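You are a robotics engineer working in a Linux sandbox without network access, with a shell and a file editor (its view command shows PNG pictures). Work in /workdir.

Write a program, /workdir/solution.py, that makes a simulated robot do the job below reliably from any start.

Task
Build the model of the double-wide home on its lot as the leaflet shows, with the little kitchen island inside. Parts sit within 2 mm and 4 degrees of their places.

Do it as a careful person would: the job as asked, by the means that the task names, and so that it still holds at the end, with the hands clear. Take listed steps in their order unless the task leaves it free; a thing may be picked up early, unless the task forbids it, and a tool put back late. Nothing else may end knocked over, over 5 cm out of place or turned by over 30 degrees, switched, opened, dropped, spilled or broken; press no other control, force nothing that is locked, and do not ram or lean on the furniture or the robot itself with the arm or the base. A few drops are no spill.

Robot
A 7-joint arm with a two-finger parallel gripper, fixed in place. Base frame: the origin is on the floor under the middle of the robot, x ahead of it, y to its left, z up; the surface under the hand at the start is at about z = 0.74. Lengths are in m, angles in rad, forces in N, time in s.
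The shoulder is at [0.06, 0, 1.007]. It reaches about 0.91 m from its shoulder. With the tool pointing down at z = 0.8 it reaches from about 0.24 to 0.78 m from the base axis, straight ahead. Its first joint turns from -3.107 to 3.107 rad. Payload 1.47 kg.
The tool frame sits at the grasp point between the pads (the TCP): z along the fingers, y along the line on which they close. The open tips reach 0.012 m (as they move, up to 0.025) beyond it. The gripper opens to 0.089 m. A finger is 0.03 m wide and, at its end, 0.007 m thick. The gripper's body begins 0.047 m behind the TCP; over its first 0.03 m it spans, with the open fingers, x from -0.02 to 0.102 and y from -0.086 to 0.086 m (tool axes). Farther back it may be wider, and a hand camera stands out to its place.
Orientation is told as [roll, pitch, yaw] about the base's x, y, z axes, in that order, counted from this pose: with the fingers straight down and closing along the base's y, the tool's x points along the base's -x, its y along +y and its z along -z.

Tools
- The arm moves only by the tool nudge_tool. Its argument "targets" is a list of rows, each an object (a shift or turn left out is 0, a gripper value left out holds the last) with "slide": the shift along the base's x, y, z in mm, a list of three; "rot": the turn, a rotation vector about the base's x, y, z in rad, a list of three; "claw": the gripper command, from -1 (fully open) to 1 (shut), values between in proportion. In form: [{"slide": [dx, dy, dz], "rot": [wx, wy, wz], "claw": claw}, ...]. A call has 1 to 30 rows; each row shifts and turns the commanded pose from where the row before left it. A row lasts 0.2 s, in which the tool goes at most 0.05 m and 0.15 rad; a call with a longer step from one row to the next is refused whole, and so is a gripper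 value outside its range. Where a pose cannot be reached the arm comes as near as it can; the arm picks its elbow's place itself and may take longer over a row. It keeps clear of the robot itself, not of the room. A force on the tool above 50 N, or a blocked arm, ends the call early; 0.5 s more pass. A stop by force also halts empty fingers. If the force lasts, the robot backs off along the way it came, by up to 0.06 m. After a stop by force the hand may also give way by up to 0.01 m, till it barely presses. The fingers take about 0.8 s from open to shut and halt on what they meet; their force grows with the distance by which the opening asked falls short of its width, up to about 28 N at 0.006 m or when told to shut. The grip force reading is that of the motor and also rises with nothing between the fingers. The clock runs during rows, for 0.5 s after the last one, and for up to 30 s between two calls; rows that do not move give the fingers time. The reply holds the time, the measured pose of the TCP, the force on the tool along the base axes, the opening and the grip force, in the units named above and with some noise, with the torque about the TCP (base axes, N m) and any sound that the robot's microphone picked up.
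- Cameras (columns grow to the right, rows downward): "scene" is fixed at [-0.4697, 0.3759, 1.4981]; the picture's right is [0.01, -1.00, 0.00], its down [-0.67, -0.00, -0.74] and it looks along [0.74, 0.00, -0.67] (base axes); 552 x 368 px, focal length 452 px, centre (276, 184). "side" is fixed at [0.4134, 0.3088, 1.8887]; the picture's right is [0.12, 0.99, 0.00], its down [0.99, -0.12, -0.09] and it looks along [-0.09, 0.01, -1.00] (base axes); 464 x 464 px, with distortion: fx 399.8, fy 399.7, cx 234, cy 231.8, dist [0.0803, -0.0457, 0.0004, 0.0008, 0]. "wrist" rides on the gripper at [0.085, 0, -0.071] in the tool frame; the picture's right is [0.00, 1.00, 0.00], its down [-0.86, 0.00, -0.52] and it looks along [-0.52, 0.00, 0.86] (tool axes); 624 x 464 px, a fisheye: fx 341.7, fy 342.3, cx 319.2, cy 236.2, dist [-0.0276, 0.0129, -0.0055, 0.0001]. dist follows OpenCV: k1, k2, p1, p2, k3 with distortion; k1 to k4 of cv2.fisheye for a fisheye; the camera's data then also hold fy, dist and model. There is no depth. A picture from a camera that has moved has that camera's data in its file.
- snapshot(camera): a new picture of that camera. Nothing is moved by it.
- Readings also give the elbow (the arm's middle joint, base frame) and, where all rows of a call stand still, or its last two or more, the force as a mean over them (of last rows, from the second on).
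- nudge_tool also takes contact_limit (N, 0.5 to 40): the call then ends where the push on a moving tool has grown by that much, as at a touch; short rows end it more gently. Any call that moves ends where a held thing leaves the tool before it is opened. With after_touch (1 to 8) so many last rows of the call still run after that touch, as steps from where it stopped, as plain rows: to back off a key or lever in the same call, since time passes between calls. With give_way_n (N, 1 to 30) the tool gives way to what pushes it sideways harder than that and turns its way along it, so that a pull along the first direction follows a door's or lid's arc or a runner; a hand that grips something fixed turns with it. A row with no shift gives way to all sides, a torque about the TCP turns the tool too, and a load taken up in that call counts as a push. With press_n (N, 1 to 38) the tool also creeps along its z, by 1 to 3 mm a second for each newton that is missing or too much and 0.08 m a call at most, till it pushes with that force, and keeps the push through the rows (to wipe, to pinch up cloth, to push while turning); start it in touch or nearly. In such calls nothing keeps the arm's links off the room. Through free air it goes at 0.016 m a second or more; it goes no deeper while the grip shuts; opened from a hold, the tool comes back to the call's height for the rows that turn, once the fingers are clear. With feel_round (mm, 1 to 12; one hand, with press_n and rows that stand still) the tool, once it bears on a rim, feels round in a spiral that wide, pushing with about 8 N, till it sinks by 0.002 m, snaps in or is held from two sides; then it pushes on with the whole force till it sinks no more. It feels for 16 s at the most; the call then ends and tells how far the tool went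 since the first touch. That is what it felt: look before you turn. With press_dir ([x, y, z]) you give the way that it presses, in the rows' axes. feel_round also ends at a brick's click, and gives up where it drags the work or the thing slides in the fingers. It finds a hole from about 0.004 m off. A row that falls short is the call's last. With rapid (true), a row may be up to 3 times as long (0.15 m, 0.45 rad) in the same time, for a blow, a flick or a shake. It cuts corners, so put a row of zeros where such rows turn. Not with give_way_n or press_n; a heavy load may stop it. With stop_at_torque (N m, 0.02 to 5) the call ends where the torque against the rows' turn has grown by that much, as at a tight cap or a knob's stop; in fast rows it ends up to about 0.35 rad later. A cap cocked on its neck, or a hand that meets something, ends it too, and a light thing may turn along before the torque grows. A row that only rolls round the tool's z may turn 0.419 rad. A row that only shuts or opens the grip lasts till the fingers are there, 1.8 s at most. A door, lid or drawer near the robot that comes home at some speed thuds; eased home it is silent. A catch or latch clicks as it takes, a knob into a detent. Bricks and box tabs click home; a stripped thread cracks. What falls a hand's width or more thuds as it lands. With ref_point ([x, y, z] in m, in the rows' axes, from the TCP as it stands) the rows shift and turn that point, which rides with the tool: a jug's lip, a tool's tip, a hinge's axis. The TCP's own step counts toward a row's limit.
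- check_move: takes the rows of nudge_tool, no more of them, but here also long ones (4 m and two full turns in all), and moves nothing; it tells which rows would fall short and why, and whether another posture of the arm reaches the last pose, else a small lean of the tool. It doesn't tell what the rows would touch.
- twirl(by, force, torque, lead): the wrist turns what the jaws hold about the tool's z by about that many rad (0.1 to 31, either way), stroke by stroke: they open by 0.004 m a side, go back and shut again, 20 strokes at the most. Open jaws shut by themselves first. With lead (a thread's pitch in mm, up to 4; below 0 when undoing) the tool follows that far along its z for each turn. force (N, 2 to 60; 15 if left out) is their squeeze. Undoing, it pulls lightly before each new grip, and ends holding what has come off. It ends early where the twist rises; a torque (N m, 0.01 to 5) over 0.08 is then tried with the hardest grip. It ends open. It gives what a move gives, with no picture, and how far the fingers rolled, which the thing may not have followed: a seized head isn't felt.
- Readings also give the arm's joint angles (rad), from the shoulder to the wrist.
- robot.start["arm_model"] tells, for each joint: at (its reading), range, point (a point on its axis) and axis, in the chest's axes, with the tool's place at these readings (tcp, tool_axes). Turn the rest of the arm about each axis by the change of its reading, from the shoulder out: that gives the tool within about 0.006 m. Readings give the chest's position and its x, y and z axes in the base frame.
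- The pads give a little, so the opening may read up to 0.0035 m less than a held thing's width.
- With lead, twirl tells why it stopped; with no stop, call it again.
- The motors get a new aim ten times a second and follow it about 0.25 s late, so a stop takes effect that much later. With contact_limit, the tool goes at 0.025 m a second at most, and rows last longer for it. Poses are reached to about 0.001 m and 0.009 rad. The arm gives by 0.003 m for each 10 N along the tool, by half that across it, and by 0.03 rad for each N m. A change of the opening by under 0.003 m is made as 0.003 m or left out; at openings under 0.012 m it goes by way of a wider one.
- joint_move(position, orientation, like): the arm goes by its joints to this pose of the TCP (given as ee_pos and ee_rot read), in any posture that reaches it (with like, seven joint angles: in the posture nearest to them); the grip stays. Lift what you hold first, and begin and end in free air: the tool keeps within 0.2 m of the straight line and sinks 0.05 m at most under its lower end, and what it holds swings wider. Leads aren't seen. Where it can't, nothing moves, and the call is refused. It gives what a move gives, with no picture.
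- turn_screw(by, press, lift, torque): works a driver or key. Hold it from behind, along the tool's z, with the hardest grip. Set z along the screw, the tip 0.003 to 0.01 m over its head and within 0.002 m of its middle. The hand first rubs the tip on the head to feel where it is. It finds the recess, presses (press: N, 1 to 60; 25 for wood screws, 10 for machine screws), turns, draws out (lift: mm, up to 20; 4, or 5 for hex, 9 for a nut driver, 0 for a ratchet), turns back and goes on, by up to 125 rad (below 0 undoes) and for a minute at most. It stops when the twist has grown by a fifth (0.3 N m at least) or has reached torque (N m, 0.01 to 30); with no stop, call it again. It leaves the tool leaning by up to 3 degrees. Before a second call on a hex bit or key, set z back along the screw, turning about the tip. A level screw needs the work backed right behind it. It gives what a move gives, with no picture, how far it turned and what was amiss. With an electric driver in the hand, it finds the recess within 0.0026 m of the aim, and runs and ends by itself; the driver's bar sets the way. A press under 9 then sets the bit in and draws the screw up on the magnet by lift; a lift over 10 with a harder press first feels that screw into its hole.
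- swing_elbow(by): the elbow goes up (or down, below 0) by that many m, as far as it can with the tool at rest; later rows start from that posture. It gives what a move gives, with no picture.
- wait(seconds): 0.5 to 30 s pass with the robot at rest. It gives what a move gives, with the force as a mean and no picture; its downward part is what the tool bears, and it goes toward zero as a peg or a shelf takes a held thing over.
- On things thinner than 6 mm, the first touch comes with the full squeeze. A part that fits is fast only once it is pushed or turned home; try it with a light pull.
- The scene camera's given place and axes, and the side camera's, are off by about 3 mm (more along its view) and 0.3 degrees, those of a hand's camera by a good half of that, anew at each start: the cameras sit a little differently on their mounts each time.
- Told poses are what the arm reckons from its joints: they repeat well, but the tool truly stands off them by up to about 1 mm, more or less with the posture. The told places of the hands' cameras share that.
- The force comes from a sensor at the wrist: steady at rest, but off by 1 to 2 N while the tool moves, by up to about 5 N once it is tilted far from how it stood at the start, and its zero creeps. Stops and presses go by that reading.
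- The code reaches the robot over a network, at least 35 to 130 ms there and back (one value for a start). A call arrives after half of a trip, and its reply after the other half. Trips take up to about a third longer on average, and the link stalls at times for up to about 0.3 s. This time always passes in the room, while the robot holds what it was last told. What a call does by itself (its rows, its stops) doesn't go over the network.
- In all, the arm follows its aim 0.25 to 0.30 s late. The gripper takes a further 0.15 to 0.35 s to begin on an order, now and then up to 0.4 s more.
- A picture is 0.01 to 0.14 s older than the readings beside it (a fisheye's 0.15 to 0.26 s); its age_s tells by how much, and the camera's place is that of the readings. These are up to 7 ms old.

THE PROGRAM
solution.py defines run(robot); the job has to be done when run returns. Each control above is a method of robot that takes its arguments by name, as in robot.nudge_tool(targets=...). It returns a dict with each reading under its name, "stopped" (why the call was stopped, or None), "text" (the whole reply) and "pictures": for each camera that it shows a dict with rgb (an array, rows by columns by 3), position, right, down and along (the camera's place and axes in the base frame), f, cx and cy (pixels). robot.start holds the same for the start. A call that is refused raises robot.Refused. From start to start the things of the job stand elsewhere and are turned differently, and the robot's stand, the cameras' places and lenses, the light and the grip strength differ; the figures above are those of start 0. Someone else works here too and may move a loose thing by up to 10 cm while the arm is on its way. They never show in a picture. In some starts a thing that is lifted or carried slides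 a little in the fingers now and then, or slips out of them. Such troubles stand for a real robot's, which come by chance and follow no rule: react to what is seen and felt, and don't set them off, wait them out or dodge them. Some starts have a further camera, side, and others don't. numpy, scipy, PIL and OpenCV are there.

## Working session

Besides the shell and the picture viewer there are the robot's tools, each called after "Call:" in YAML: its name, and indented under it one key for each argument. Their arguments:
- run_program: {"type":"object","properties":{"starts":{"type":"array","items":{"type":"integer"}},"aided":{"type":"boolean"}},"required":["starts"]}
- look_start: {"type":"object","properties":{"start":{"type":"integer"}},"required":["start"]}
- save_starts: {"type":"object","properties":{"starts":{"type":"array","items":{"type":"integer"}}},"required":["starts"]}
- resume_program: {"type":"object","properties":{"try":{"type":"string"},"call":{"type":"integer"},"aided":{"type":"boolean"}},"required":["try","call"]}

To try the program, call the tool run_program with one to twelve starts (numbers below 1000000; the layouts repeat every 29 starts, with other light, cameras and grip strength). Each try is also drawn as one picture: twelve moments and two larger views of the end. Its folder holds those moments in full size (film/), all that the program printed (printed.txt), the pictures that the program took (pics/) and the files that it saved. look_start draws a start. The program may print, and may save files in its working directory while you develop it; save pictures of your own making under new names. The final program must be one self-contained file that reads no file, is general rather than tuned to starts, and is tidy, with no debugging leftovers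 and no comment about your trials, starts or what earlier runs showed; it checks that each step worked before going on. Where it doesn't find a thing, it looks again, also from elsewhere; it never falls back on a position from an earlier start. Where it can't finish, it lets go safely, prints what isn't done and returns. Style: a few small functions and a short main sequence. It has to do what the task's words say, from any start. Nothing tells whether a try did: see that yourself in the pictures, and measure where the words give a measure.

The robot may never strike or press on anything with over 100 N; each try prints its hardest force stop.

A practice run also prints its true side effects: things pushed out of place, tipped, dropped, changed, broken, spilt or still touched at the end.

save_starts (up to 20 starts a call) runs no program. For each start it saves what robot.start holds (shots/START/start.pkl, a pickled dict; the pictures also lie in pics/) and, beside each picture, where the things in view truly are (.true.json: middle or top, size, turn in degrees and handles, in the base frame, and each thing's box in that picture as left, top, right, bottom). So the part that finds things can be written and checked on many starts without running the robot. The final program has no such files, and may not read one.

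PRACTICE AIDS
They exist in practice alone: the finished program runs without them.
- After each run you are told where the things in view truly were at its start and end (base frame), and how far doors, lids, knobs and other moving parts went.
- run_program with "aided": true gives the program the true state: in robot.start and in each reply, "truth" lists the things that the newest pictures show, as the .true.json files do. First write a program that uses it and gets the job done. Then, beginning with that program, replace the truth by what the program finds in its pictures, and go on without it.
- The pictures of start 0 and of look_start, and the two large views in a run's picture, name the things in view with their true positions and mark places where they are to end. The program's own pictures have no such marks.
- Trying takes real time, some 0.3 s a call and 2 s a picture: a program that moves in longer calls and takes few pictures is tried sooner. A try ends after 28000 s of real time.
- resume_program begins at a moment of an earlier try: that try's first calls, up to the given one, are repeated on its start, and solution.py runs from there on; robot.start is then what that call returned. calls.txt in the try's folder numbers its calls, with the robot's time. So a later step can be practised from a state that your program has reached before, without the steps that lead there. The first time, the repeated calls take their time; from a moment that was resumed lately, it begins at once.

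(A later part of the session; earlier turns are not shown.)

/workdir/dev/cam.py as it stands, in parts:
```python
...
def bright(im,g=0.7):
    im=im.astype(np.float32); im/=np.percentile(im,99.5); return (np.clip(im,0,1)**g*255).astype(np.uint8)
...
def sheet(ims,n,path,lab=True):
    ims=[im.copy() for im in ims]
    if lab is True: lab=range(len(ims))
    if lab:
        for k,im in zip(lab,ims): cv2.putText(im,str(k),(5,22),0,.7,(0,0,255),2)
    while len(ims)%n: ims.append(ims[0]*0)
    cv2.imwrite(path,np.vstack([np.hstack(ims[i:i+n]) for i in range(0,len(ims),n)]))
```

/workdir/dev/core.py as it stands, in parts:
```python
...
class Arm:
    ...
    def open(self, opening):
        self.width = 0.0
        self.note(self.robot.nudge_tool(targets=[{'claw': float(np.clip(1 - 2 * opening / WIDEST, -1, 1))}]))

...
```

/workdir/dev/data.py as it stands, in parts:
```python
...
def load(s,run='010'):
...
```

Call:
run_program:
  starts: [1001,1003,1006,1009,1012,1015,1018,1021,1024,1027]

```text
start 1001: the program ran to its end; ended at 1086 s after 878 calls; force stops 0; side effects: none; picture: runs/038_start1001/film.png
truly, at the start (base frame, m): model lot middle [0.341, 0.278, 0.755], turned -40.0 degrees; model chassis middle [0.225, 0.448, 0.746], turned 39.0 degrees; model chassis middle [0.156, 0.481, 0.746], turned 45.0 degrees; cream model section middle [0.103, 0.526, 0.76], turned 44.0 degrees; grey model section middle [0.049, 0.599, 0.76], turned 42.0 degrees; model island middle [0.007, 0.643, 0.746], turned 62.0 degrees; cooler roof middle [0.485, 0.133, 0.755], turned 43.0 degrees; chimney roof middle [0.548, 0.076, 0.758], turned 45.0 degrees; ridge cap middle [0.655, -0.01, 0.752], turned 74.0 degrees; model porch middle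 [0.232, 0.614, 0.748], turned -33.0 degrees; model stairway middle [0.174, 0.707, 0.746], turned -47.0 degrees; porch canopy middle [0.639, 0.212, 0.768], turned 143.0 degrees; model tree middle [0.683, 0.264, 0.778], turned 170.0 degrees; yard sign middle [0.708, 0.179, 0.758], turned 52.0 degrees; model leaflet middle [0.457, 0.446, 0.89], turned -45.0 degrees; wide window middle [0.535, 0.535, 1.085], slid to -0.0 (shut 0.0, open 0.3)
truly, at the end (base frame, m): model lot middle [0.342, 0.278, 0.755], turned -40.0 degrees; model chassis middle [0.385, 0.33, 0.758], turned -40.0 degrees; model chassis middle [0.35, 0.288, 0.758], turned 140.0 degrees; cream model section middle [0.349, 0.288, 0.784], turned -40.0 degrees; grey model section middle [0.385, 0.33, 0.784], turned 140.0 degrees; model island middle [0.319, 0.313, 0.775], turned -40.0 degrees; cooler roof middle [0.348, 0.286, 0.813], turned -40.0 degrees; chimney roof middle [0.387, 0.332, 0.816], turned 140.0 degrees; ridge cap middle [0.368, 0.309, 0.819], turned 140.0 degrees; model porch middle [0.342, 0.231, 0.76], turned -40.0 degrees; model stairway middle [0.32, 0.206, 0.758], turned -40.0 degrees; porch canopy middle [0.342, 0.231, 0.78], turned 140.0 degrees; model tree middle [0.219, 0.296, 0.79], turned 95.0 degrees; yard sign middle [0.252, 0.242, 0.77], turned -40.0 degrees; model leaflet middle [0.457, 0.446, 0.89], turned -45.0 degrees; wide window middle [0.535, 0.535, 1.085], slid to -0.0 (shut 0.0, open 0.3)
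truly, parts that move: wide window slides from 0 (shut) to 300 (open) mm: -0 at the start, -0 to -0 on the way, -0 at the end
front chassis: it slipped out of the fingers
cream section: it slipped out of the fingers
chimney roof: it slipped out of the fingers
ridge cap: it slipped out of the fingers

start 1003: the program ran to its end; ended at 1132 s after 551 calls; force stops 0; side effects: none; picture: runs/038_start1003/film.png
truly, at the start (base frame, m): model lot middle [0.433, 0.033, 0.755], turned -88.0 degrees; model chassis middle [0.474, 0.233, 0.746], turned -4.0 degrees; model chassis middle [0.466, 0.316, 0.746], turned 3.0 degrees; cream model section middle [0.434, 0.415, 0.76], turned -8.0 degrees; grey model section middle [0.5, 0.582, 0.76], turned 97.0 degrees; model island middle [0.651, 0.507, 0.746], turned -19.0 degrees; cooler roof middle [0.462, -0.178, 0.755], turned -2.0 degrees; chimney roof middle [0.468, -0.258, 0.758], turned 0.0 degrees; ridge cap middle [0.495, -0.369, 0.752], turned 32.0 degrees; model porch middle [0.414, 0.584, 0.748], turned -88.0 degrees; model stairway middle [0.599, 0.338, 0.746], turned 63.0 degrees; porch canopy middle [0.638, -0.389, 0.768], turned 50.0 degrees; model tree middle [0.664, -0.302, 0.778], turned -16.0 degrees; yard sign middle [0.671, -0.204, 0.758], turned 72.0 degrees; model leaflet middle [0.638, 0.092, 0.89], turned -90.0 degrees; wide window middle [0.756, 0.1, 1.085], slid to -0.0 (shut 0.0, open 0.3)
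truly, at the end (base frame, m): model lot middle [0.433, 0.033, 0.755], turned -88.0 degrees; model chassis middle [0.501, 0.035, 0.758], turned 92.0 degrees; model chassis middle [0.445, 0.033, 0.758], turned 92.0 degrees; cream model section middle [0.445, 0.033, 0.784], turned -89.0 degrees; grey model section middle [0.501, 0.034, 0.784], turned 92.0 degrees; model island middle [0.445, 0.073, 0.775], turned 92.0 degrees; cooler roof middle [0.443, 0.033, 0.813], turned -89.0 degrees; chimney roof middle [0.503, 0.034, 0.816], turned 92.0 degrees; ridge cap middle [0.495, -0.369, 0.752], turned 32.0 degrees; model porch middle [0.414, 0.584, 0.748], turned -88.0 degrees; model stairway middle [0.599, 0.338, 0.746], turned 63.0 degrees; porch canopy middle [0.638, -0.389, 0.768], turned 50.0 degrees; model tree middle [0.664, -0.302, 0.778], turned -16.0 degrees; yard sign middle [0.671, -0.204, 0.758], turned 72.0 degrees; red double breaker middle [0.315, -0.485, 0.777], turned -90.0 degrees; blue breaker middle [0.315, -0.554, 0.777], turned -90.0 degrees
truly, parts that move: wide window slides from 0 (shut) to 300 (open) mm: -0 at the start, -0 to -0 on the way, -0 at the end
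cream section: it slipped out of the fingers
cooler roof: it is not seen to sit in its seat
cream section: there is no way to grip it
cream section: there is no way to grip it
cream section: there is no way to grip it
cream section: there is no way to grip it
cream section: there is no way to grip it
cream section: there is no way to grip it
cream section: there is no way to grip it
cream section: there is no way to grip it
cream section: there is no way to grip it
cream section: there is no way to grip it
Not built in: cream section, island, cooler roof, ridge cap, porch, stairway, canopy, sign, tree

start 1006: the program ran to its end; ended at 836 s after 689 calls; force stops 0; side effects: none; picture: runs/038_start1006/film.png
truly, at the start (base frame, m): model lot middle [0.38, -0.011, 0.755], turned -93.0 degrees; model chassis middle [0.383, 0.197, 0.746], turned 12.0 degrees; model chassis middle [0.4, 0.291, 0.746], turned -2.0 degrees; cream model section middle [0.423, 0.366, 0.76], turned 2.0 degrees; grey model section middle [0.44, 0.538, 0.76], turned -52.0 degrees; model island middle [0.589, 0.477, 0.746], turned 146.0 degrees; cooler roof middle [0.356, -0.227, 0.755], turned 0.0 degrees; chimney roof middle [0.382, -0.308, 0.758], turned 1.0 degrees; ridge cap middle [0.399, -0.396, 0.752], turned 6.0 degrees; model porch middle [0.578, 0.326, 0.748], turned -29.0 degrees; model stairway middle [0.573, 0.411, 0.746], turned -31.0 degrees; porch canopy middle [0.58, -0.24, 0.768], turned -162.0 degrees; model tree middle [0.585, -0.322, 0.778], turned -91.0 degrees; yard sign middle [0.563, -0.417, 0.758], turned 162.0 degrees; model leaflet middle [0.581, 0.045, 0.89], turned -92.0 degrees; wide window middle [0.706, 0.05, 1.085],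 slid to -0.0 (shut 0.0, open 0.3)
truly, at the end (base frame, m): model lot middle [0.38, -0.011, 0.755], turned -93.0 degrees; model chassis middle [0.448, -0.013, 0.758], turned 88.0 degrees; model chassis middle [0.393, -0.011, 0.758], turned -92.0 degrees; cream model section middle [0.393, -0.011, 0.784], turned -93.0 degrees; grey model section middle [0.448, -0.014, 0.784], turned 87.0 degrees; model island middle [0.394, 0.029, 0.775], turned 87.0 degrees; cooler roof middle [0.391, -0.011, 0.813], turned -93.0 degrees; chimney roof middle [0.45, -0.014, 0.816], turned 87.0 degrees; ridge cap middle [0.421, -0.013, 0.819], turned 87.0 degrees; model porch middle [0.344, -0.039, 0.76], turned 88.0 degrees; model stairway middle [0.31, -0.037, 0.758], turned -93.0 degrees; porch canopy middle [0.344, -0.038, 0.78], turned -93.0 degrees; model tree middle [0.32, 0.098, 0.79], turned -108.0 degrees; yard sign middle [0.297, 0.039, 0.77], turned -93.0 degrees; model leaflet middle [0.581, 0.045, 0.89], turned -92.0 degrees; wide window middle [0.706, 0.05, 1.085], slid to -0.0 (shut 0.0, open 0.3)
truly, parts that move: wide window slides from 0 (shut) to 300 (open) mm: -0 at the start, -0 to -0 on the way, -0 at the end
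stairway: there is no free way

start 1009: the program ran to its end; ended at 930 s after 750 calls; force stops 0; side effects: none; picture: runs/038_start1009/film.png
truly, at the start (base frame, m): model lot middle [0.341, -0.108, 0.755], turned -87.0 degrees; model chassis middle [0.359, 0.094, 0.746], turned -3.0 degrees; model chassis middle [0.35, 0.19, 0.746], turned 0.0 degrees; cream model section middle [0.358, 0.257, 0.76], turned 0.0 degrees; grey model section middle [0.298, 0.388, 0.76], turned -146.0 degrees; model island middle [0.525, 0.297, 0.746], turned -33.0 degrees; cooler roof middle [0.329, -0.313, 0.755], turned -2.0 degrees; chimney roof middle [0.36, -0.401, 0.758], turned -1.0 degrees; ridge cap middle [0.35, -0.513, 0.752], turned -24.0 degrees; model porch middle [0.527, 0.376, 0.748], turned 176.0 degrees; model stairway middle [0.54, 0.191, 0.746], turned 91.0 degrees; porch canopy middle [0.525, -0.47, 0.768], turned 82.0 degrees; model tree middle [0.532, -0.35, 0.778], turned -146.0 degrees; yard sign middle [0.477, -0.533, 0.758], turned -77.0 degrees; model leaflet middle [0.528, -0.077, 0.89], turned -92.0 degrees; wide window middle [0.656, -0.05, 1.085], slid to -0.0 (shut 0.0, open 0.3)
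truly, at the end (base frame, m): model lot middle [0.341, -0.108, 0.755], turned -87.0 degrees; model chassis middle [0.409, -0.105, 0.758], turned 93.0 degrees; model chassis middle [0.354, -0.108, 0.758], turned -87.0 degrees; cream model section middle [0.354, -0.107, 0.784], turned -87.0 degrees; grey model section middle [0.409, -0.105, 0.784], turned 93.0 degrees; model island middle [0.352, -0.067, 0.775], turned -87.0 degrees; cooler roof middle [0.352, -0.107, 0.813], turned -87.0 degrees; chimney roof middle [0.411, -0.104, 0.816], turned 93.0 degrees; ridge cap middle [0.382, -0.105, 0.819], turned 93.0 degrees; model porch middle [0.306, -0.14, 0.76], turned 92.0 degrees; model stairway middle [0.274, -0.141, 0.758], turned -87.0 degrees; porch canopy middle [0.306, -0.14, 0.78], turned 93.0 degrees; model tree middle [0.271, -0.006, 0.79], turned -11.0 degrees; yard sign middle [0.254, -0.068, 0.77], turned -87.0 degrees; model leaflet middle [0.528, -0.077, 0.89], turned -92.0 degrees; wide window middle [0.656, -0.05, 1.085], slid to -0.0 (shut 0.0, open 0.3)
truly, parts that move: wide window slides from 0 (shut) to 300 (open) mm: -0 at the start, -0 to -0 on the way, -0 at the end
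back chassis: the back chassis is not where it was

start 1012: the program ran to its end; ended at 933 s after 757 calls; force stops 0; side effects: none; picture: runs/038_start1012/film.png
truly, at the start (base frame, m): model lot middle [0.311, 0.304, 0.755], turned -42.0 degrees; model chassis middle [0.146, 0.445, 0.746], turned 48.0 degrees; model chassis middle [0.115, 0.516, 0.746], turned 42.0 degrees; cream model section middle [0.05, 0.57, 0.76], turned 51.0 degrees; grey model section middle [-0.031, 0.721, 0.76], turned 122.0 degrees; model island middle [0.175, 0.755, 0.746], turned 171.0 degrees; cooler roof middle [0.454, 0.159, 0.755], turned 41.0 degrees; chimney roof middle [0.549, 0.074, 0.758], turned 48.0 degrees; ridge cap middle [0.63, 0.03, 0.752], turned -147.0 degrees; model porch middle [0.152, 0.682, 0.748], turned -115.0 degrees; model stairway middle [0.105, 0.761, 0.746], turned -63.0 degrees; porch canopy middle [0.6, 0.318, 0.768], turned -37.0 degrees; model tree middle [0.622, 0.244, 0.778], turned -46.0 degrees; yard sign middle [0.654, 0.178, 0.758], turned -115.0 degrees; model leaflet middle [0.392, 0.498, 0.89], turned -44.0 degrees; wide window middle [0.499, 0.57, 1.085], slid to -0.0 (shut 0.0, open 0.3)
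truly, at the end (base frame, m): model lot middle [0.312, 0.304, 0.755], turned -42.0 degrees; model chassis middle [0.357, 0.355, 0.758], turned 138.0 degrees; model chassis middle [0.32, 0.314, 0.758], turned -42.0 degrees; cream model section middle [0.321, 0.313, 0.784], turned -42.0 degrees; grey model section middle [0.357, 0.355, 0.784], turned 138.0 degrees; model island middle [0.291, 0.34, 0.775], turned 139.0 degrees; cooler roof middle [0.319, 0.312, 0.813], turned -42.0 degrees; chimney roof middle [0.359, 0.357, 0.816], turned 138.0 degrees; ridge cap middle [0.34, 0.335, 0.819], turned -42.0 degrees; model porch middle [0.31, 0.258, 0.76], turned -42.0 degrees; model stairway middle [0.289, 0.233, 0.758], turned -42.0 degrees; porch canopy middle [0.311, 0.258, 0.78], turned 138.0 degrees; model tree middle [0.19, 0.327, 0.79], turned 3.0 degrees; yard sign middle [0.222, 0.271, 0.77], turned -42.0 degrees; model leaflet middle [0.392, 0.498, 0.89], turned -44.0 degrees; wide window middle [0.499, 0.57, 1.085], slid to -0.0 (shut 0.0, open 0.3)
truly, parts that move: wide window slides from 0 (shut) to 300 (open) mm: -0 at the start, -0 to -0 on the way, -0 at the end
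back chassis: the back chassis is not where it was

start 1015: the program ran to its end; ended at 1294 s after 1121 calls; force stops 0; side effects: none; picture: runs/038_start1015/film.png
truly, at the start (base frame, m): model lot middle [0.356, 0.276, 0.755], turned -46.0 degrees; model chassis middle [0.207, 0.416, 0.746], turned 52.0 degrees; model chassis middle [0.149, 0.473, 0.746], turned 43.0 degrees; cream model section middle [0.085, 0.517, 0.76], turned 48.0 degrees; grey model section middle [0.033, 0.588, 0.76], turned 46.0 degrees; model island middle [0.157, 0.751, 0.746], turned -103.0 degrees; cooler roof middle [0.498, 0.121, 0.755], turned 50.0 degrees; chimney roof middle [0.565, 0.048, 0.758], turned 50.0 degrees; ridge cap middle [0.604, -0.025, 0.752], turned -126.0 degrees; model porch middle [0.223, 0.629, 0.748], turned -48.0 degrees; model stairway middle [0.159, 0.681, 0.746], turned 89.0 degrees; porch canopy middle [0.632, 0.237, 0.768], turned -134.0 degrees; model tree middle [0.721, 0.117, 0.778], turned -33.0 degrees; yard sign middle [0.68, 0.196, 0.758], turned -106.0 degrees; model leaflet middle [0.443, 0.441, 0.89], turned -44.0 degrees; wide window middle [0.535, 0.535, 1.085], slid to -0.0 (shut 0.0, open 0.3)
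truly, at the end (base frame, m): model lot middle [0.357, 0.277, 0.755], turned -46.0 degrees; model chassis middle [0.405, 0.324, 0.758], turned 135.0 degrees; model chassis middle [0.365, 0.286, 0.758], turned 134.0 degrees; cream model section middle [0.366, 0.285, 0.784], turned -45.0 degrees; grey model section middle [0.405, 0.324, 0.784], turned 134.0 degrees; model island middle [0.338, 0.314, 0.775], turned 135.0 degrees; cooler roof middle [0.365, 0.284, 0.813], turned -45.0 degrees; chimney roof middle [0.407, 0.326, 0.816], turned 134.0 degrees; ridge cap middle [0.386, 0.306, 0.819], turned -46.0 degrees; model porch middle [0.352, 0.231, 0.76], turned -45.0 degrees; model stairway middle [0.328, 0.207, 0.758], turned -46.0 degrees; porch canopy middle [0.352, 0.231, 0.78], turned -45.0 degrees; model tree middle [0.237, 0.306, 0.79], turned 96.0 degrees; yard sign middle [0.264, 0.25, 0.77], turned -45.0 degrees; model leaflet middle [0.443, 0.441, 0.89], turned -44.0 degrees; wide window middle [0.535, 0.535, 1.085], slid to -0.0 (shut 0.0, open 0.3)
truly, parts that move: wide window slides from 0 (shut) to 300 (open) mm: -0 at the start, -0 to -0 on the way, -0 at the end
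island: it slipped out of the fingers
ridge cap: it slipped out of the fingers
ridge cap: it slipped out of the fingers
ridge cap: it slipped out of the fingers

start 1018: the program ran to its end; ended at 884 s after 587 calls; force stops 0; side effects: none; picture: runs/038_start1018/film.png
truly, at the start (base frame, m): model lot middle [0.353, 0.287, 0.755], turned -45.0 degrees; model chassis middle [0.199, 0.422, 0.746], turned 47.0 degrees; model chassis middle [0.108, 0.479, 0.746], turned 45.0 degrees; cream model section middle [0.078, 0.577, 0.76], turned 50.0 degrees; grey model section middle [-0.021, 0.64, 0.76], turned 53.0 degrees; model island middle [0.142, 0.737, 0.746], turned -142.0 degrees; cooler roof middle [0.479, 0.138, 0.755], turned 47.0 degrees; chimney roof middle [0.573, 0.051, 0.758], turned 44.0 degrees; ridge cap middle [0.613, -0.011, 0.752], turned -140.0 degrees; model porch middle [0.228, 0.683, 0.748], turned -87.0 degrees; model stairway middle [0.265, 0.627, 0.746], turned -45.0 degrees; porch canopy middle [0.641, 0.261, 0.768], turned -42.0 degrees; model tree middle [0.682, 0.166, 0.778], turned -8.0 degrees; yard sign middle [0.713, 0.231, 0.758], turned 157.0 degrees; model leaflet middle [0.454, 0.441, 0.89], turned -46.0 degrees; red double breaker middle [0.636, -0.191, 0.777], turned -45.0 degrees
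truly, at the end (base frame, m): model lot middle [0.354, 0.288, 0.755], turned -45.0 degrees; model chassis middle [0.401, 0.336, 0.758], turned -44.0 degrees; model chassis middle [0.363, 0.297, 0.758], turned -45.0 degrees; cream model section middle [0.363, 0.297, 0.784], turned -45.0 degrees; grey model section middle [0.402, 0.336, 0.784], turned 135.0 degrees; model island middle [0.335, 0.325, 0.775], turned 135.0 degrees; cooler roof middle [0.362, 0.295, 0.813], turned -45.0 degrees; chimney roof middle [0.404, 0.337, 0.816], turned 135.0 degrees; ridge cap middle [0.384, 0.316, 0.819], turned -45.0 degrees; model porch middle [0.35, 0.241, 0.76], turned -45.0 degrees; model stairway middle [0.327, 0.218, 0.758], turned -45.0 degrees; porch canopy middle [0.351, 0.241, 0.78], turned 135.0 degrees; model tree middle [0.234, 0.316, 0.79], turned -163.0 degrees; yard sign middle [0.262, 0.259, 0.77], turned -45.0 degrees; model leaflet middle [0.454, 0.441, 0.89], turned -46.0 degrees; wide window middle [0.535, 0.535, 1.085], slid to -0.0 (shut 0.0, open 0.3)
truly, parts that move: wide window slides from 0 (shut) to 300 (open) mm: -0 at the start, -0 to -0 on the way, -0 at the end

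start 1021: the program ran to its end; ended at 1144 s after 1106 calls; force stops 0; side effects: none; picture: runs/038_start1021/film.png
truly, at the start (base frame, m): model lot middle [0.382, 0.045, 0.755], turned -88.0 degrees; model chassis middle [0.394, 0.257, 0.746], turned -6.0 degrees; model chassis middle [0.425, 0.33, 0.746], turned 1.0 degrees; cream model section middle [0.372, 0.417, 0.76], turned 0.0 degrees; grey model section middle [0.375, 0.537, 0.76], turned -26.0 degrees; model island middle [0.531, 0.509, 0.746], turned -93.0 degrees; cooler roof middle [0.4, -0.165, 0.755], turned 0.0 degrees; chimney roof middle [0.395, -0.25, 0.758], turned 5.0 degrees; ridge cap middle [0.379, -0.331, 0.752], turned 177.0 degrees; model porch middle [0.532, 0.43, 0.748], turned -64.0 degrees; model stairway middle [0.573, 0.532, 0.746], turned -89.0 degrees; porch canopy middle [0.591, -0.213, 0.768], turned -174.0 degrees; model tree middle [0.589, -0.302, 0.778], turned 165.0 degrees; yard sign middle [0.527, -0.341, 0.758], turned -36.0 degrees; model leaflet middle [0.567, 0.041, 0.89], turned -90.0 degrees; wide window middle [0.706, 0.1, 1.085], slid to -0.0 (shut 0.0, open 0.3)
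truly, at the end (base frame, m): model lot middle [0.382, 0.045, 0.755], turned -88.0 degrees; model chassis middle [0.45, 0.048, 0.758], turned 92.0 degrees; model chassis middle [0.395, 0.045, 0.758], turned -88.0 degrees; cream model section middle [0.395, 0.045, 0.784], turned -88.0 degrees; grey model section middle [0.45, 0.047, 0.784], turned 92.0 degrees; model island middle [0.393, 0.085, 0.775], turned 92.0 degrees; cooler roof middle [0.392, 0.045, 0.813], turned -88.0 degrees; chimney roof middle [0.452, 0.047, 0.816], turned 92.0 degrees; ridge cap middle [0.423, 0.045, 0.819], turned 92.0 degrees; model porch middle [0.347, 0.013, 0.76], turned 92.0 degrees; model stairway middle [0.314, 0.013, 0.758], turned -89.0 degrees; porch canopy middle [0.347, 0.013, 0.78], turned -88.0 degrees; model tree middle [0.313, 0.148, 0.79], turned 77.0 degrees; yard sign middle [0.295, 0.086, 0.77], turned 92.0 degrees; model leaflet middle [0.567, 0.041, 0.89], turned -90.0 degrees; wide window middle [0.706, 0.1, 1.085], slid to -0.0 (shut 0.0, open 0.3)
truly, parts that move: wide window slides from 0 (shut) to 300 (open) mm: -0 at the start, -0 to -0 on the way, -0 at the end
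back chassis: the hand met something on its way
back chassis: the hand met something on its way
back chassis: the fingers did not close on it
island: it slipped out of the fingers
porch: it is not seen to sit in its seat

start 1024: the program ran to its end; ended at 1002 s after 987 calls; force stops 0; side effects: none; picture: runs/038_start1024/film.png
truly, at the start (base frame, m): model lot middle [0.405, 0.047, 0.755], turned -90.0 degrees; model chassis middle [0.383, 0.232, 0.746], turned 2.0 degrees; model chassis middle [0.413, 0.343, 0.746], turned 1.0 degrees; cream model section middle [0.335, 0.483, 0.76], turned -57.0 degrees; grey model section middle [0.482, 0.557, 0.76], turned 75.0 degrees; model island middle [0.457, 0.286, 0.746], turned 21.0 degrees; cooler roof middle [0.402, -0.154, 0.755], turned -7.0 degrees; chimney roof middle [0.42, -0.255, 0.758], turned -8.0 degrees; ridge cap middle [0.395, -0.353, 0.752], turned 5.0 degrees; model porch middle [0.585, 0.514, 0.748], turned -31.0 degrees; model stairway middle [0.467, 0.404, 0.746], turned 164.0 degrees; porch canopy middle [0.615, -0.316, 0.768], turned 95.0 degrees; model tree middle [0.595, -0.21, 0.778], turned -92.0 degrees; yard sign middle [0.542, -0.363, 0.758], turned 170.0 degrees; model leaflet middle [0.583, 0.06, 0.89], turned -89.0 degrees; wide window middle [0.706, 0.1, 1.085], slid to -0.0 (shut 0.0, open 0.3)
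truly, at the end (base frame, m): model lot middle [0.405, 0.047, 0.755], turned -90.0 degrees; model chassis middle [0.473, 0.047, 0.758], turned -90.0 degrees; model chassis middle [0.418, 0.047, 0.758], turned -90.0 degrees; cream model section middle [0.418, 0.047, 0.784], turned -90.0 degrees; grey model section middle [0.473, 0.047, 0.784], turned 90.0 degrees; model island middle [0.418, 0.086, 0.775], turned 91.0 degrees; cooler roof middle [0.416, 0.047, 0.813], turned -90.0 degrees; chimney roof middle [0.476, 0.047, 0.816], turned 90.0 degrees; ridge cap middle [0.447, 0.047, 0.819], turned -90.0 degrees; model porch middle [0.37, 0.017, 0.76], turned -90.0 degrees; model stairway middle [0.337, 0.017, 0.758], turned -90.0 degrees; porch canopy middle [0.37, 0.017, 0.78], turned -90.0 degrees; model tree middle [0.341, 0.153, 0.79], turned 72.0 degrees; yard sign middle [0.321, 0.092, 0.77], turned -90.0 degrees; model leaflet middle [0.583, 0.06, 0.89], turned -89.0 degrees; wide window middle [0.706, 0.1, 1.085], slid to -0.0 (shut 0.0, open 0.3)
truly, parts that move: wide window slides from 0 (shut) to 300 (open) mm: -0 at the start, -0 to -0 on the way, -0 at the end
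island: the place is out of reach
stairway: it slipped out of the fingers

start 1027: the program ran to its end; ended at 1037 s after 836 calls; force stops 0; side effects: none; picture: runs/038_start1027/film.png
truly, at the start (base frame, m): model lot middle [0.303, 0.308, 0.755], turned 142.0 degrees; model chassis middle [0.147, 0.45, 0.746], turned 47.0 degrees; model chassis middle [0.095, 0.501, 0.746], turned 45.0 degrees; cream model section middle [0.061, 0.574, 0.76], turned 41.0 degrees; grey model section middle [-0.048, 0.694, 0.76], turned 151.0 degrees; model island middle [0.06, 0.73, 0.746], turned 103.0 degrees; cooler roof middle [0.474, 0.177, 0.755], turned 41.0 degrees; chimney roof middle [0.55, 0.116, 0.758], turned 50.0 degrees; ridge cap middle [0.591, 0.018, 0.752], turned -117.0 degrees; model porch middle [0.228, 0.668, 0.748], turned -15.0 degrees; model stairway middle [0.176, 0.733, 0.746], turned -161.0 degrees; porch canopy middle [0.585, 0.272, 0.768], turned -48.0 degrees; model tree middle [0.68, 0.218, 0.778], turned -70.0 degrees; yard sign middle [0.729, 0.17, 0.758], turned 111.0 degrees; model leaflet middle [0.422, 0.481, 0.89], turned -45.0 degrees
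truly, at the end (base frame, m): model lot middle [0.303, 0.308, 0.755], turned 142.0 degrees; model chassis middle [0.261, 0.255, 0.758], turned -38.0 degrees; model chassis middle [0.295, 0.299, 0.758], turned -38.0 degrees; cream model section middle [0.295, 0.299, 0.784], turned 142.0 degrees; grey model section middle [0.261, 0.256, 0.784], turned -39.0 degrees; model island middle [0.326, 0.274, 0.775], turned -38.0 degrees; cooler roof middle [0.297, 0.301, 0.813], turned 142.0 degrees; chimney roof middle [0.259, 0.254, 0.816], turned -39.0 degrees; ridge cap middle [0.278, 0.278, 0.819], turned 142.0 degrees; model porch middle [0.301, 0.355, 0.76], turned 142.0 degrees; model stairway middle [0.322, 0.381, 0.758], turned 142.0 degrees; porch canopy middle [0.301, 0.355, 0.78], turned 141.0 degrees; model tree middle [0.426, 0.293, 0.79], turned -84.0 degrees; yard sign middle [0.391, 0.346, 0.77], turned -39.0 degrees; model leaflet middle [0.422, 0.481, 0.89], turned -45.0 degrees; wide window middle [0.499, 0.57, 1.085], slid to -0.0 (shut 0.0, open 0.3)
truly, parts that move: wide window slides from 0 (shut) to 300 (open) mm: -0 at the start, -0 to -0 on the way, -0 at the end
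island: it is not seen to sit in its seat
porch: it slipped out of the fingers
porch: the porch is not where it was
```

```bash
cd /workdir/runs/038_start1003; ls . ; ls pics | wc -l; ls pics | tail -3; grep -c . calls.txt; awk '{print $1,$2,$4}' calls.txt | sed -n '290,420p' | awk '{printf "%s:%s ", $1, substr($3,1,2)}'; cat pics/$(ls pics | grep json | tail -1) | head -c 900
```

```text
calls.txt
film
film.png
pics
printed.txt
solution.py
314
597_wrist.png
602_wrist.json
602_wrist.png
551
290:wa 291:sn 292:nu 293:nu 294:nu 295:nu 296:nu 297:nu 298:wa 299:sn 300:nu 301:nu 302:nu 303:jo 304:jo 305:wa 306:sn 307:nu 308:wa 309:sn 310:nu 311:wa 312:sn 313:nu 314:nu 315:nu 316:jo 317:jo 318:jo 319:wa 320:sn 321:nu 322:wa 323:sn 324:nu 325:wa 326:sn 327:nu 328:nu 329:nu 330:nu 331:nu 332:nu 333:wa 334:sn 335:nu 336:nu 337:nu 338:nu 339:nu 340:nu 341:nu 342:wa 343:sn 344:nu 345:nu 346:nu 347:jo 348:wa 349:sn 350:jo 351:jo 352:wa 353:sn 354:jo 355:wa 356:sn 357:jo 358:jo 359:wa 360:sn 361:sn 362:sn 363:sn 364:sn 365:sn 366:jo 367:jo 368:wa 369:sn 370:sn 371:jo 372:wa 373:sn 374:sn 375:sn 376:sn 377:sn 378:jo 379:jo 380:wa 381:sn 382:sn 383:sn 384:sn 385:sn 386:sn 387:jo 388:jo 389:wa 390:sn 391:sn 392:jo 393:wa 394:sn 395:sn 396:sn 397:sn 398:sn 399:sn 400:jo 401:jo 402:wa 403:sn 404:jo 405:jo 406:wa 407:sn 408:jo 409:wa 410:sn 411:jo 412:jo 413:wa 414:sn 415:sn 416:sn 417:sn 418:sn 419:sn 420:jo {"position": [0.54, -0.3467, 0.9892], "right": [-0.9624, -0.2713, -0.0048], "down": [-0.2517, 0.8859, 0.3897], "along": [-0.1015, 0.3763, -0.9209], "f": 341.7, "cx": 319.2, "cy": 236.2, "fy": 342.3, "dist": [-0.0276, 0.0129, -0.0055, 0.0001], "model": "fisheye", "age_s": 0.19}
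```

View /workdir/runs/038_start1003/film.png

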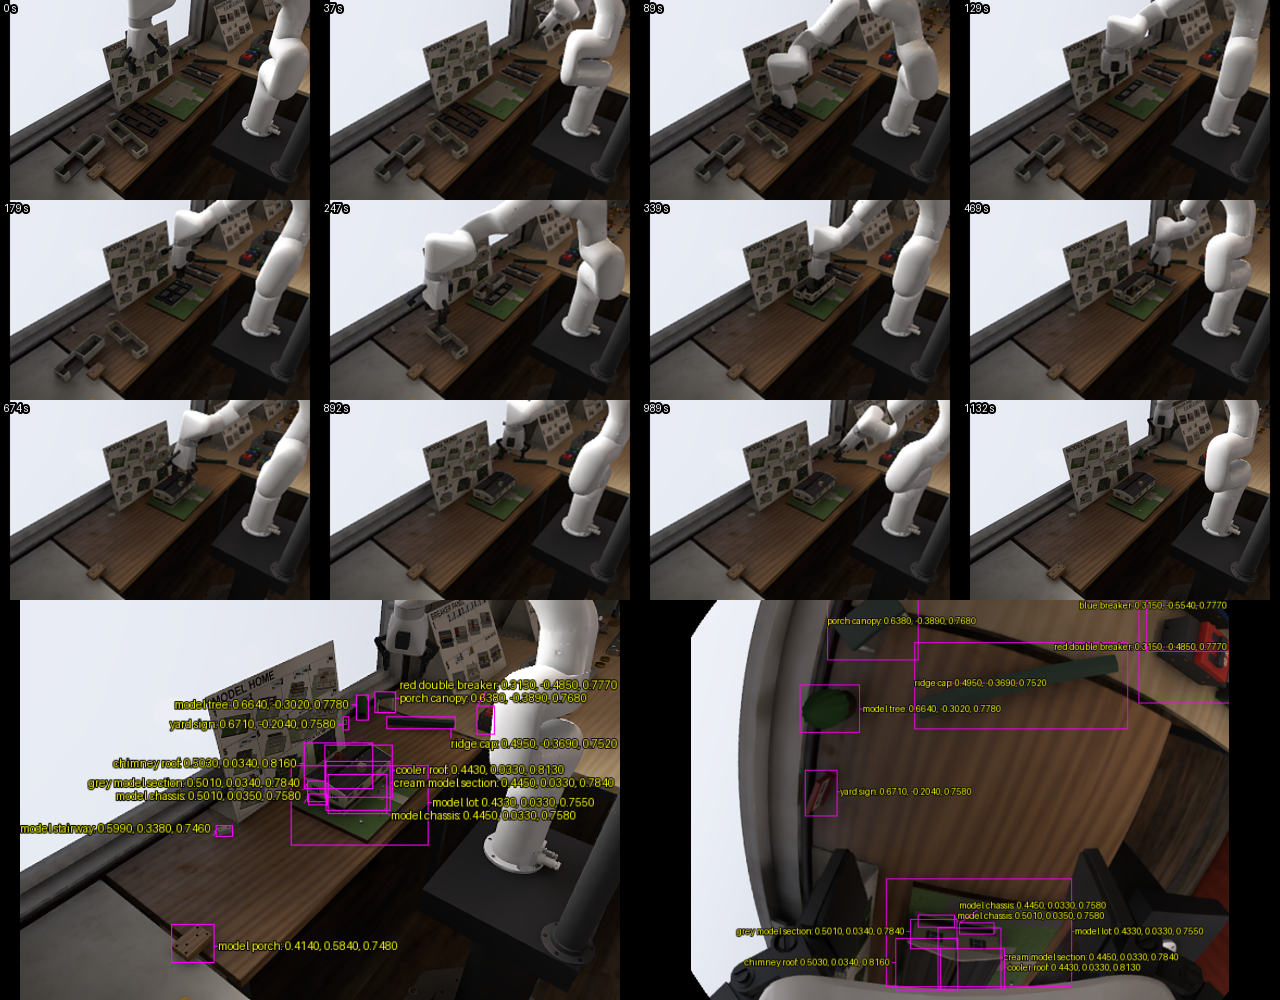

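```bash
cd /workdir/runs/038_start1021; awk '{printf "%s:%s ", $1, substr($4,1,2)}' calls.txt | cut -c1-1300; echo; python3 - <<'EOF'
import json,glob
last=None
for f in sorted(glob.glob('pics/*wrist.json'))[:110]:
    j=json.load(open(f)); p=j['position']
    if p!=last: print(f[5:8],p,end=' | ')
    last=p
EOF
```

```text
1:nu 2:jo 3:jo 4:wa 5:sn 6:sn 7:sn 8:sn 9:sn 10:jo 11:jo 12:wa 13:sn 14:sn 15:sn 16:sn 17:sn 18:jo 19:jo 20:jo 21:jo 22:wa 23:sn 24:sn 25:sn 26:sn 27:sn 28:jo 29:wa 30:sn 31:sn 32:sn 33:sn 34:jo 35:wa 36:sn 37:sn 38:sn 39:sn 40:jo 41:jo 42:wa 43:sn 44:sn 45:sn 46:sn 47:jo 48:wa 49:sn 50:sn 51:sn 52:sn 53:nu 54:jo 55:jo 56:wa 57:sn 58:sn 59:sn 60:sn 61:sn 62:sn 63:nu 64:wa 65:sn 66:sn 67:sn 68:sn 69:nu 70:nu 71:nu 72:nu 73:nu 74:nu 75:jo 76:wa 77:sn 78:sn 79:sn 80:sn 81:sn 82:sn 83:jo 84:jo 85:wa 86:sn 87:sn 88:sn 89:sn 90:jo 91:wa 92:sn 93:sn 94:sn 95:sn 96:sn 97:nu 98:jo 99:wa 100:sn 101:sn 102:sn 103:sn 104:nu 105:wa 106:sn 107:sn 108:sn 109:nu 110:nu 111:nu 112:nu 113:nu 114:nu 115:jo 116:jo 117:jo 118:jo 119:wa 120:sn 121:sn 122:sn 123:sn 124:sn 125:sn 126:jo 127:jo 128:wa 129:sn 130:sn 131:sn 132:sn 133:jo 134:wa 135:sn 136:sn 137:sn 138:sn 139:sn 140:nu 141:jo 142:wa 143:sn 144:sn 145:sn 146:sn 147:nu 148:wa 149:sn 150:sn 151:sn 152:nu 153:wa 154:sn 155:sn 156:sn 157:nu 158:nu 159:nu 160:nu 161:nu 162:nu 163:jo 164:jo 165:jo 166:jo 167:wa 168:sn 169:sn 170:sn 171:sn 172:sn 173:sn 174:jo 175:jo 176:wa 177:sn 178:sn 179:sn 180:sn 181:jo 182:wa 183:sn 184:sn 185:sn 186:sn 187:sn 188:jo 189:jo 190:wa 191:sn 192:sn 193:sn 194:sn 195:sn 196:sn 197:jo 198:jo 199:wa 200:sn 201:sn 2

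000 [0.3553, 0.1569, 1.0635] | 006 [0.4458, 0.1634, 1.2042] | 015 [0.3794, 0.1256, 0.9974] | 019 [0.3794, 0.1256, 0.9973] | 027 [0.3801, -0.0321, 0.9978] | 035 [0.4239, 0.4866, 1.0303] | 041 [0.4237, 0.2971, 1.0296] | 049 [0.425, -0.2027, 1.0289] | 050 [0.4249, -0.2026, 1.0289] | 051 [0.425, -0.2026, 1.0289] | 056 [0.4244, -0.3621, 1.0292] | 066 [0.4028, 0.3414, 0.951] | 075 [0.4021, 0.3426, 0.8696] | 076 [0.402, 0.3426, 0.8696] | 089 [0.415, 0.3544, 0.9886] | 090 [0.4151, 0.3544, 0.9886] | 099 [0.3865, 0.2537, 1.0094] | 100 [0.445, 0.0158, 0.8815] | 100 [0.4481, 0.0154, 0.8813] | 100 [0.3865, 0.2537, 1.0094] | 101 [0.4575, 0.0162, 0.8811] | 101 [0.4576, 0.0162, 0.8811] | 101 [0.3865, 0.2537, 1.0094] | 102 [0.5762, -0.271, 0.9483] | 102 [0.5763, -0.271, 0.9483] | 102 [0.5763, -0.2711, 0.9483] | 102 [0.3865, 0.2537, 1.0094] | 103 [0.5744, -0.2704, 0.8717] | 103 [0.5744, -0.2702, 0.8414] | 104 [0.2096, 0.0843, 0.9588] | 105 [0.2074, 0.0833, 0.8723] | 105 [0.2074, 0.0832, 0.8723] | 105 [0.2068, 0.0841, 0.8722] | 105 [0.4153, 0.1535, 0.9888] | 106 [0.2068, 0.0841, 0.8722] | 106 [0.4153, 0.1535, 0.9888] | 107 [0.2092, 0.0823, 0.8813] | 107 [0.5375, -0.2335, 0.9504] | 107 [0.4154, 0.1535, 0.9888] | 108 [0.5375, -0.2335, 0.9504] | 108 [0.5402, -0.2316, 0.895] | 108 [0.4153, 0.1535, 0.9888] | 109 [0.5415, -0.2307, 0.865] | 109 [0.5415, -0.2308, 0.865] | 109 [0.4153, 0.1536, 0.9888] | 110 [0.382, 0.1949, 0.9834] | 110 [0.382, 0.195, 0.9834] | 111 [0.3856, 0.1934, 0.8982] | 111 [0.3856, 0.1934, 0.8981] | 
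```

```bash
cd /workdir/dev; cat > seq.py <<'EOF'
# seq.py run k... : means of the k-th looks of a run, from its pics folder
import sys,json,glob,re,cv2,numpy as np,cam as C
d=sorted(glob.glob(f'/workdir/runs/{sys.argv[1]}*'))[-1]
fs=sorted(glob.glob(d+'/pics/*wrist.json'),key=lambda f:int(re.findall(r'(\d+)_wrist',f)[0])); G=[]
for f in fs:
    p=np.array(json.load(open(f))['position'])
    if not G or abs(p-G[-1][0]).max()>0.0008: G.append((p,[]))
    G[-1][1].append(f[:-5]+'.png')
ims=[C.bright(np.mean([cv2.imread(f) for f in G[int(k)][1]],0),.7) for k in sys.argv[2:]]
for k in sys.argv[2:]: print(k,G[int(k)][0],len(G[int(k)][1]))
C.sheet(ims,3,'/workdir/view/a.png',sys.argv[2:])
EOF
python3 seq.py 038_start1021 5 8 9 11 13 14 18 19 20
```

```text
5 [0.4237 0.2971 1.0296] 4
8 [0.4028 0.3414 0.951 ] 6
9 [0.4021 0.3426 0.8696] 4
11 [0.3865 0.2537 1.0094] 4
13 [0.3804 0.169  0.9507] 4
14 [0.3809 0.1688 0.8697] 3
18 [0.3671 0.1716 0.9508] 4
19 [0.3668 0.1712 0.8694] 3
20 [0.367  0.1717 0.8394] 3
```

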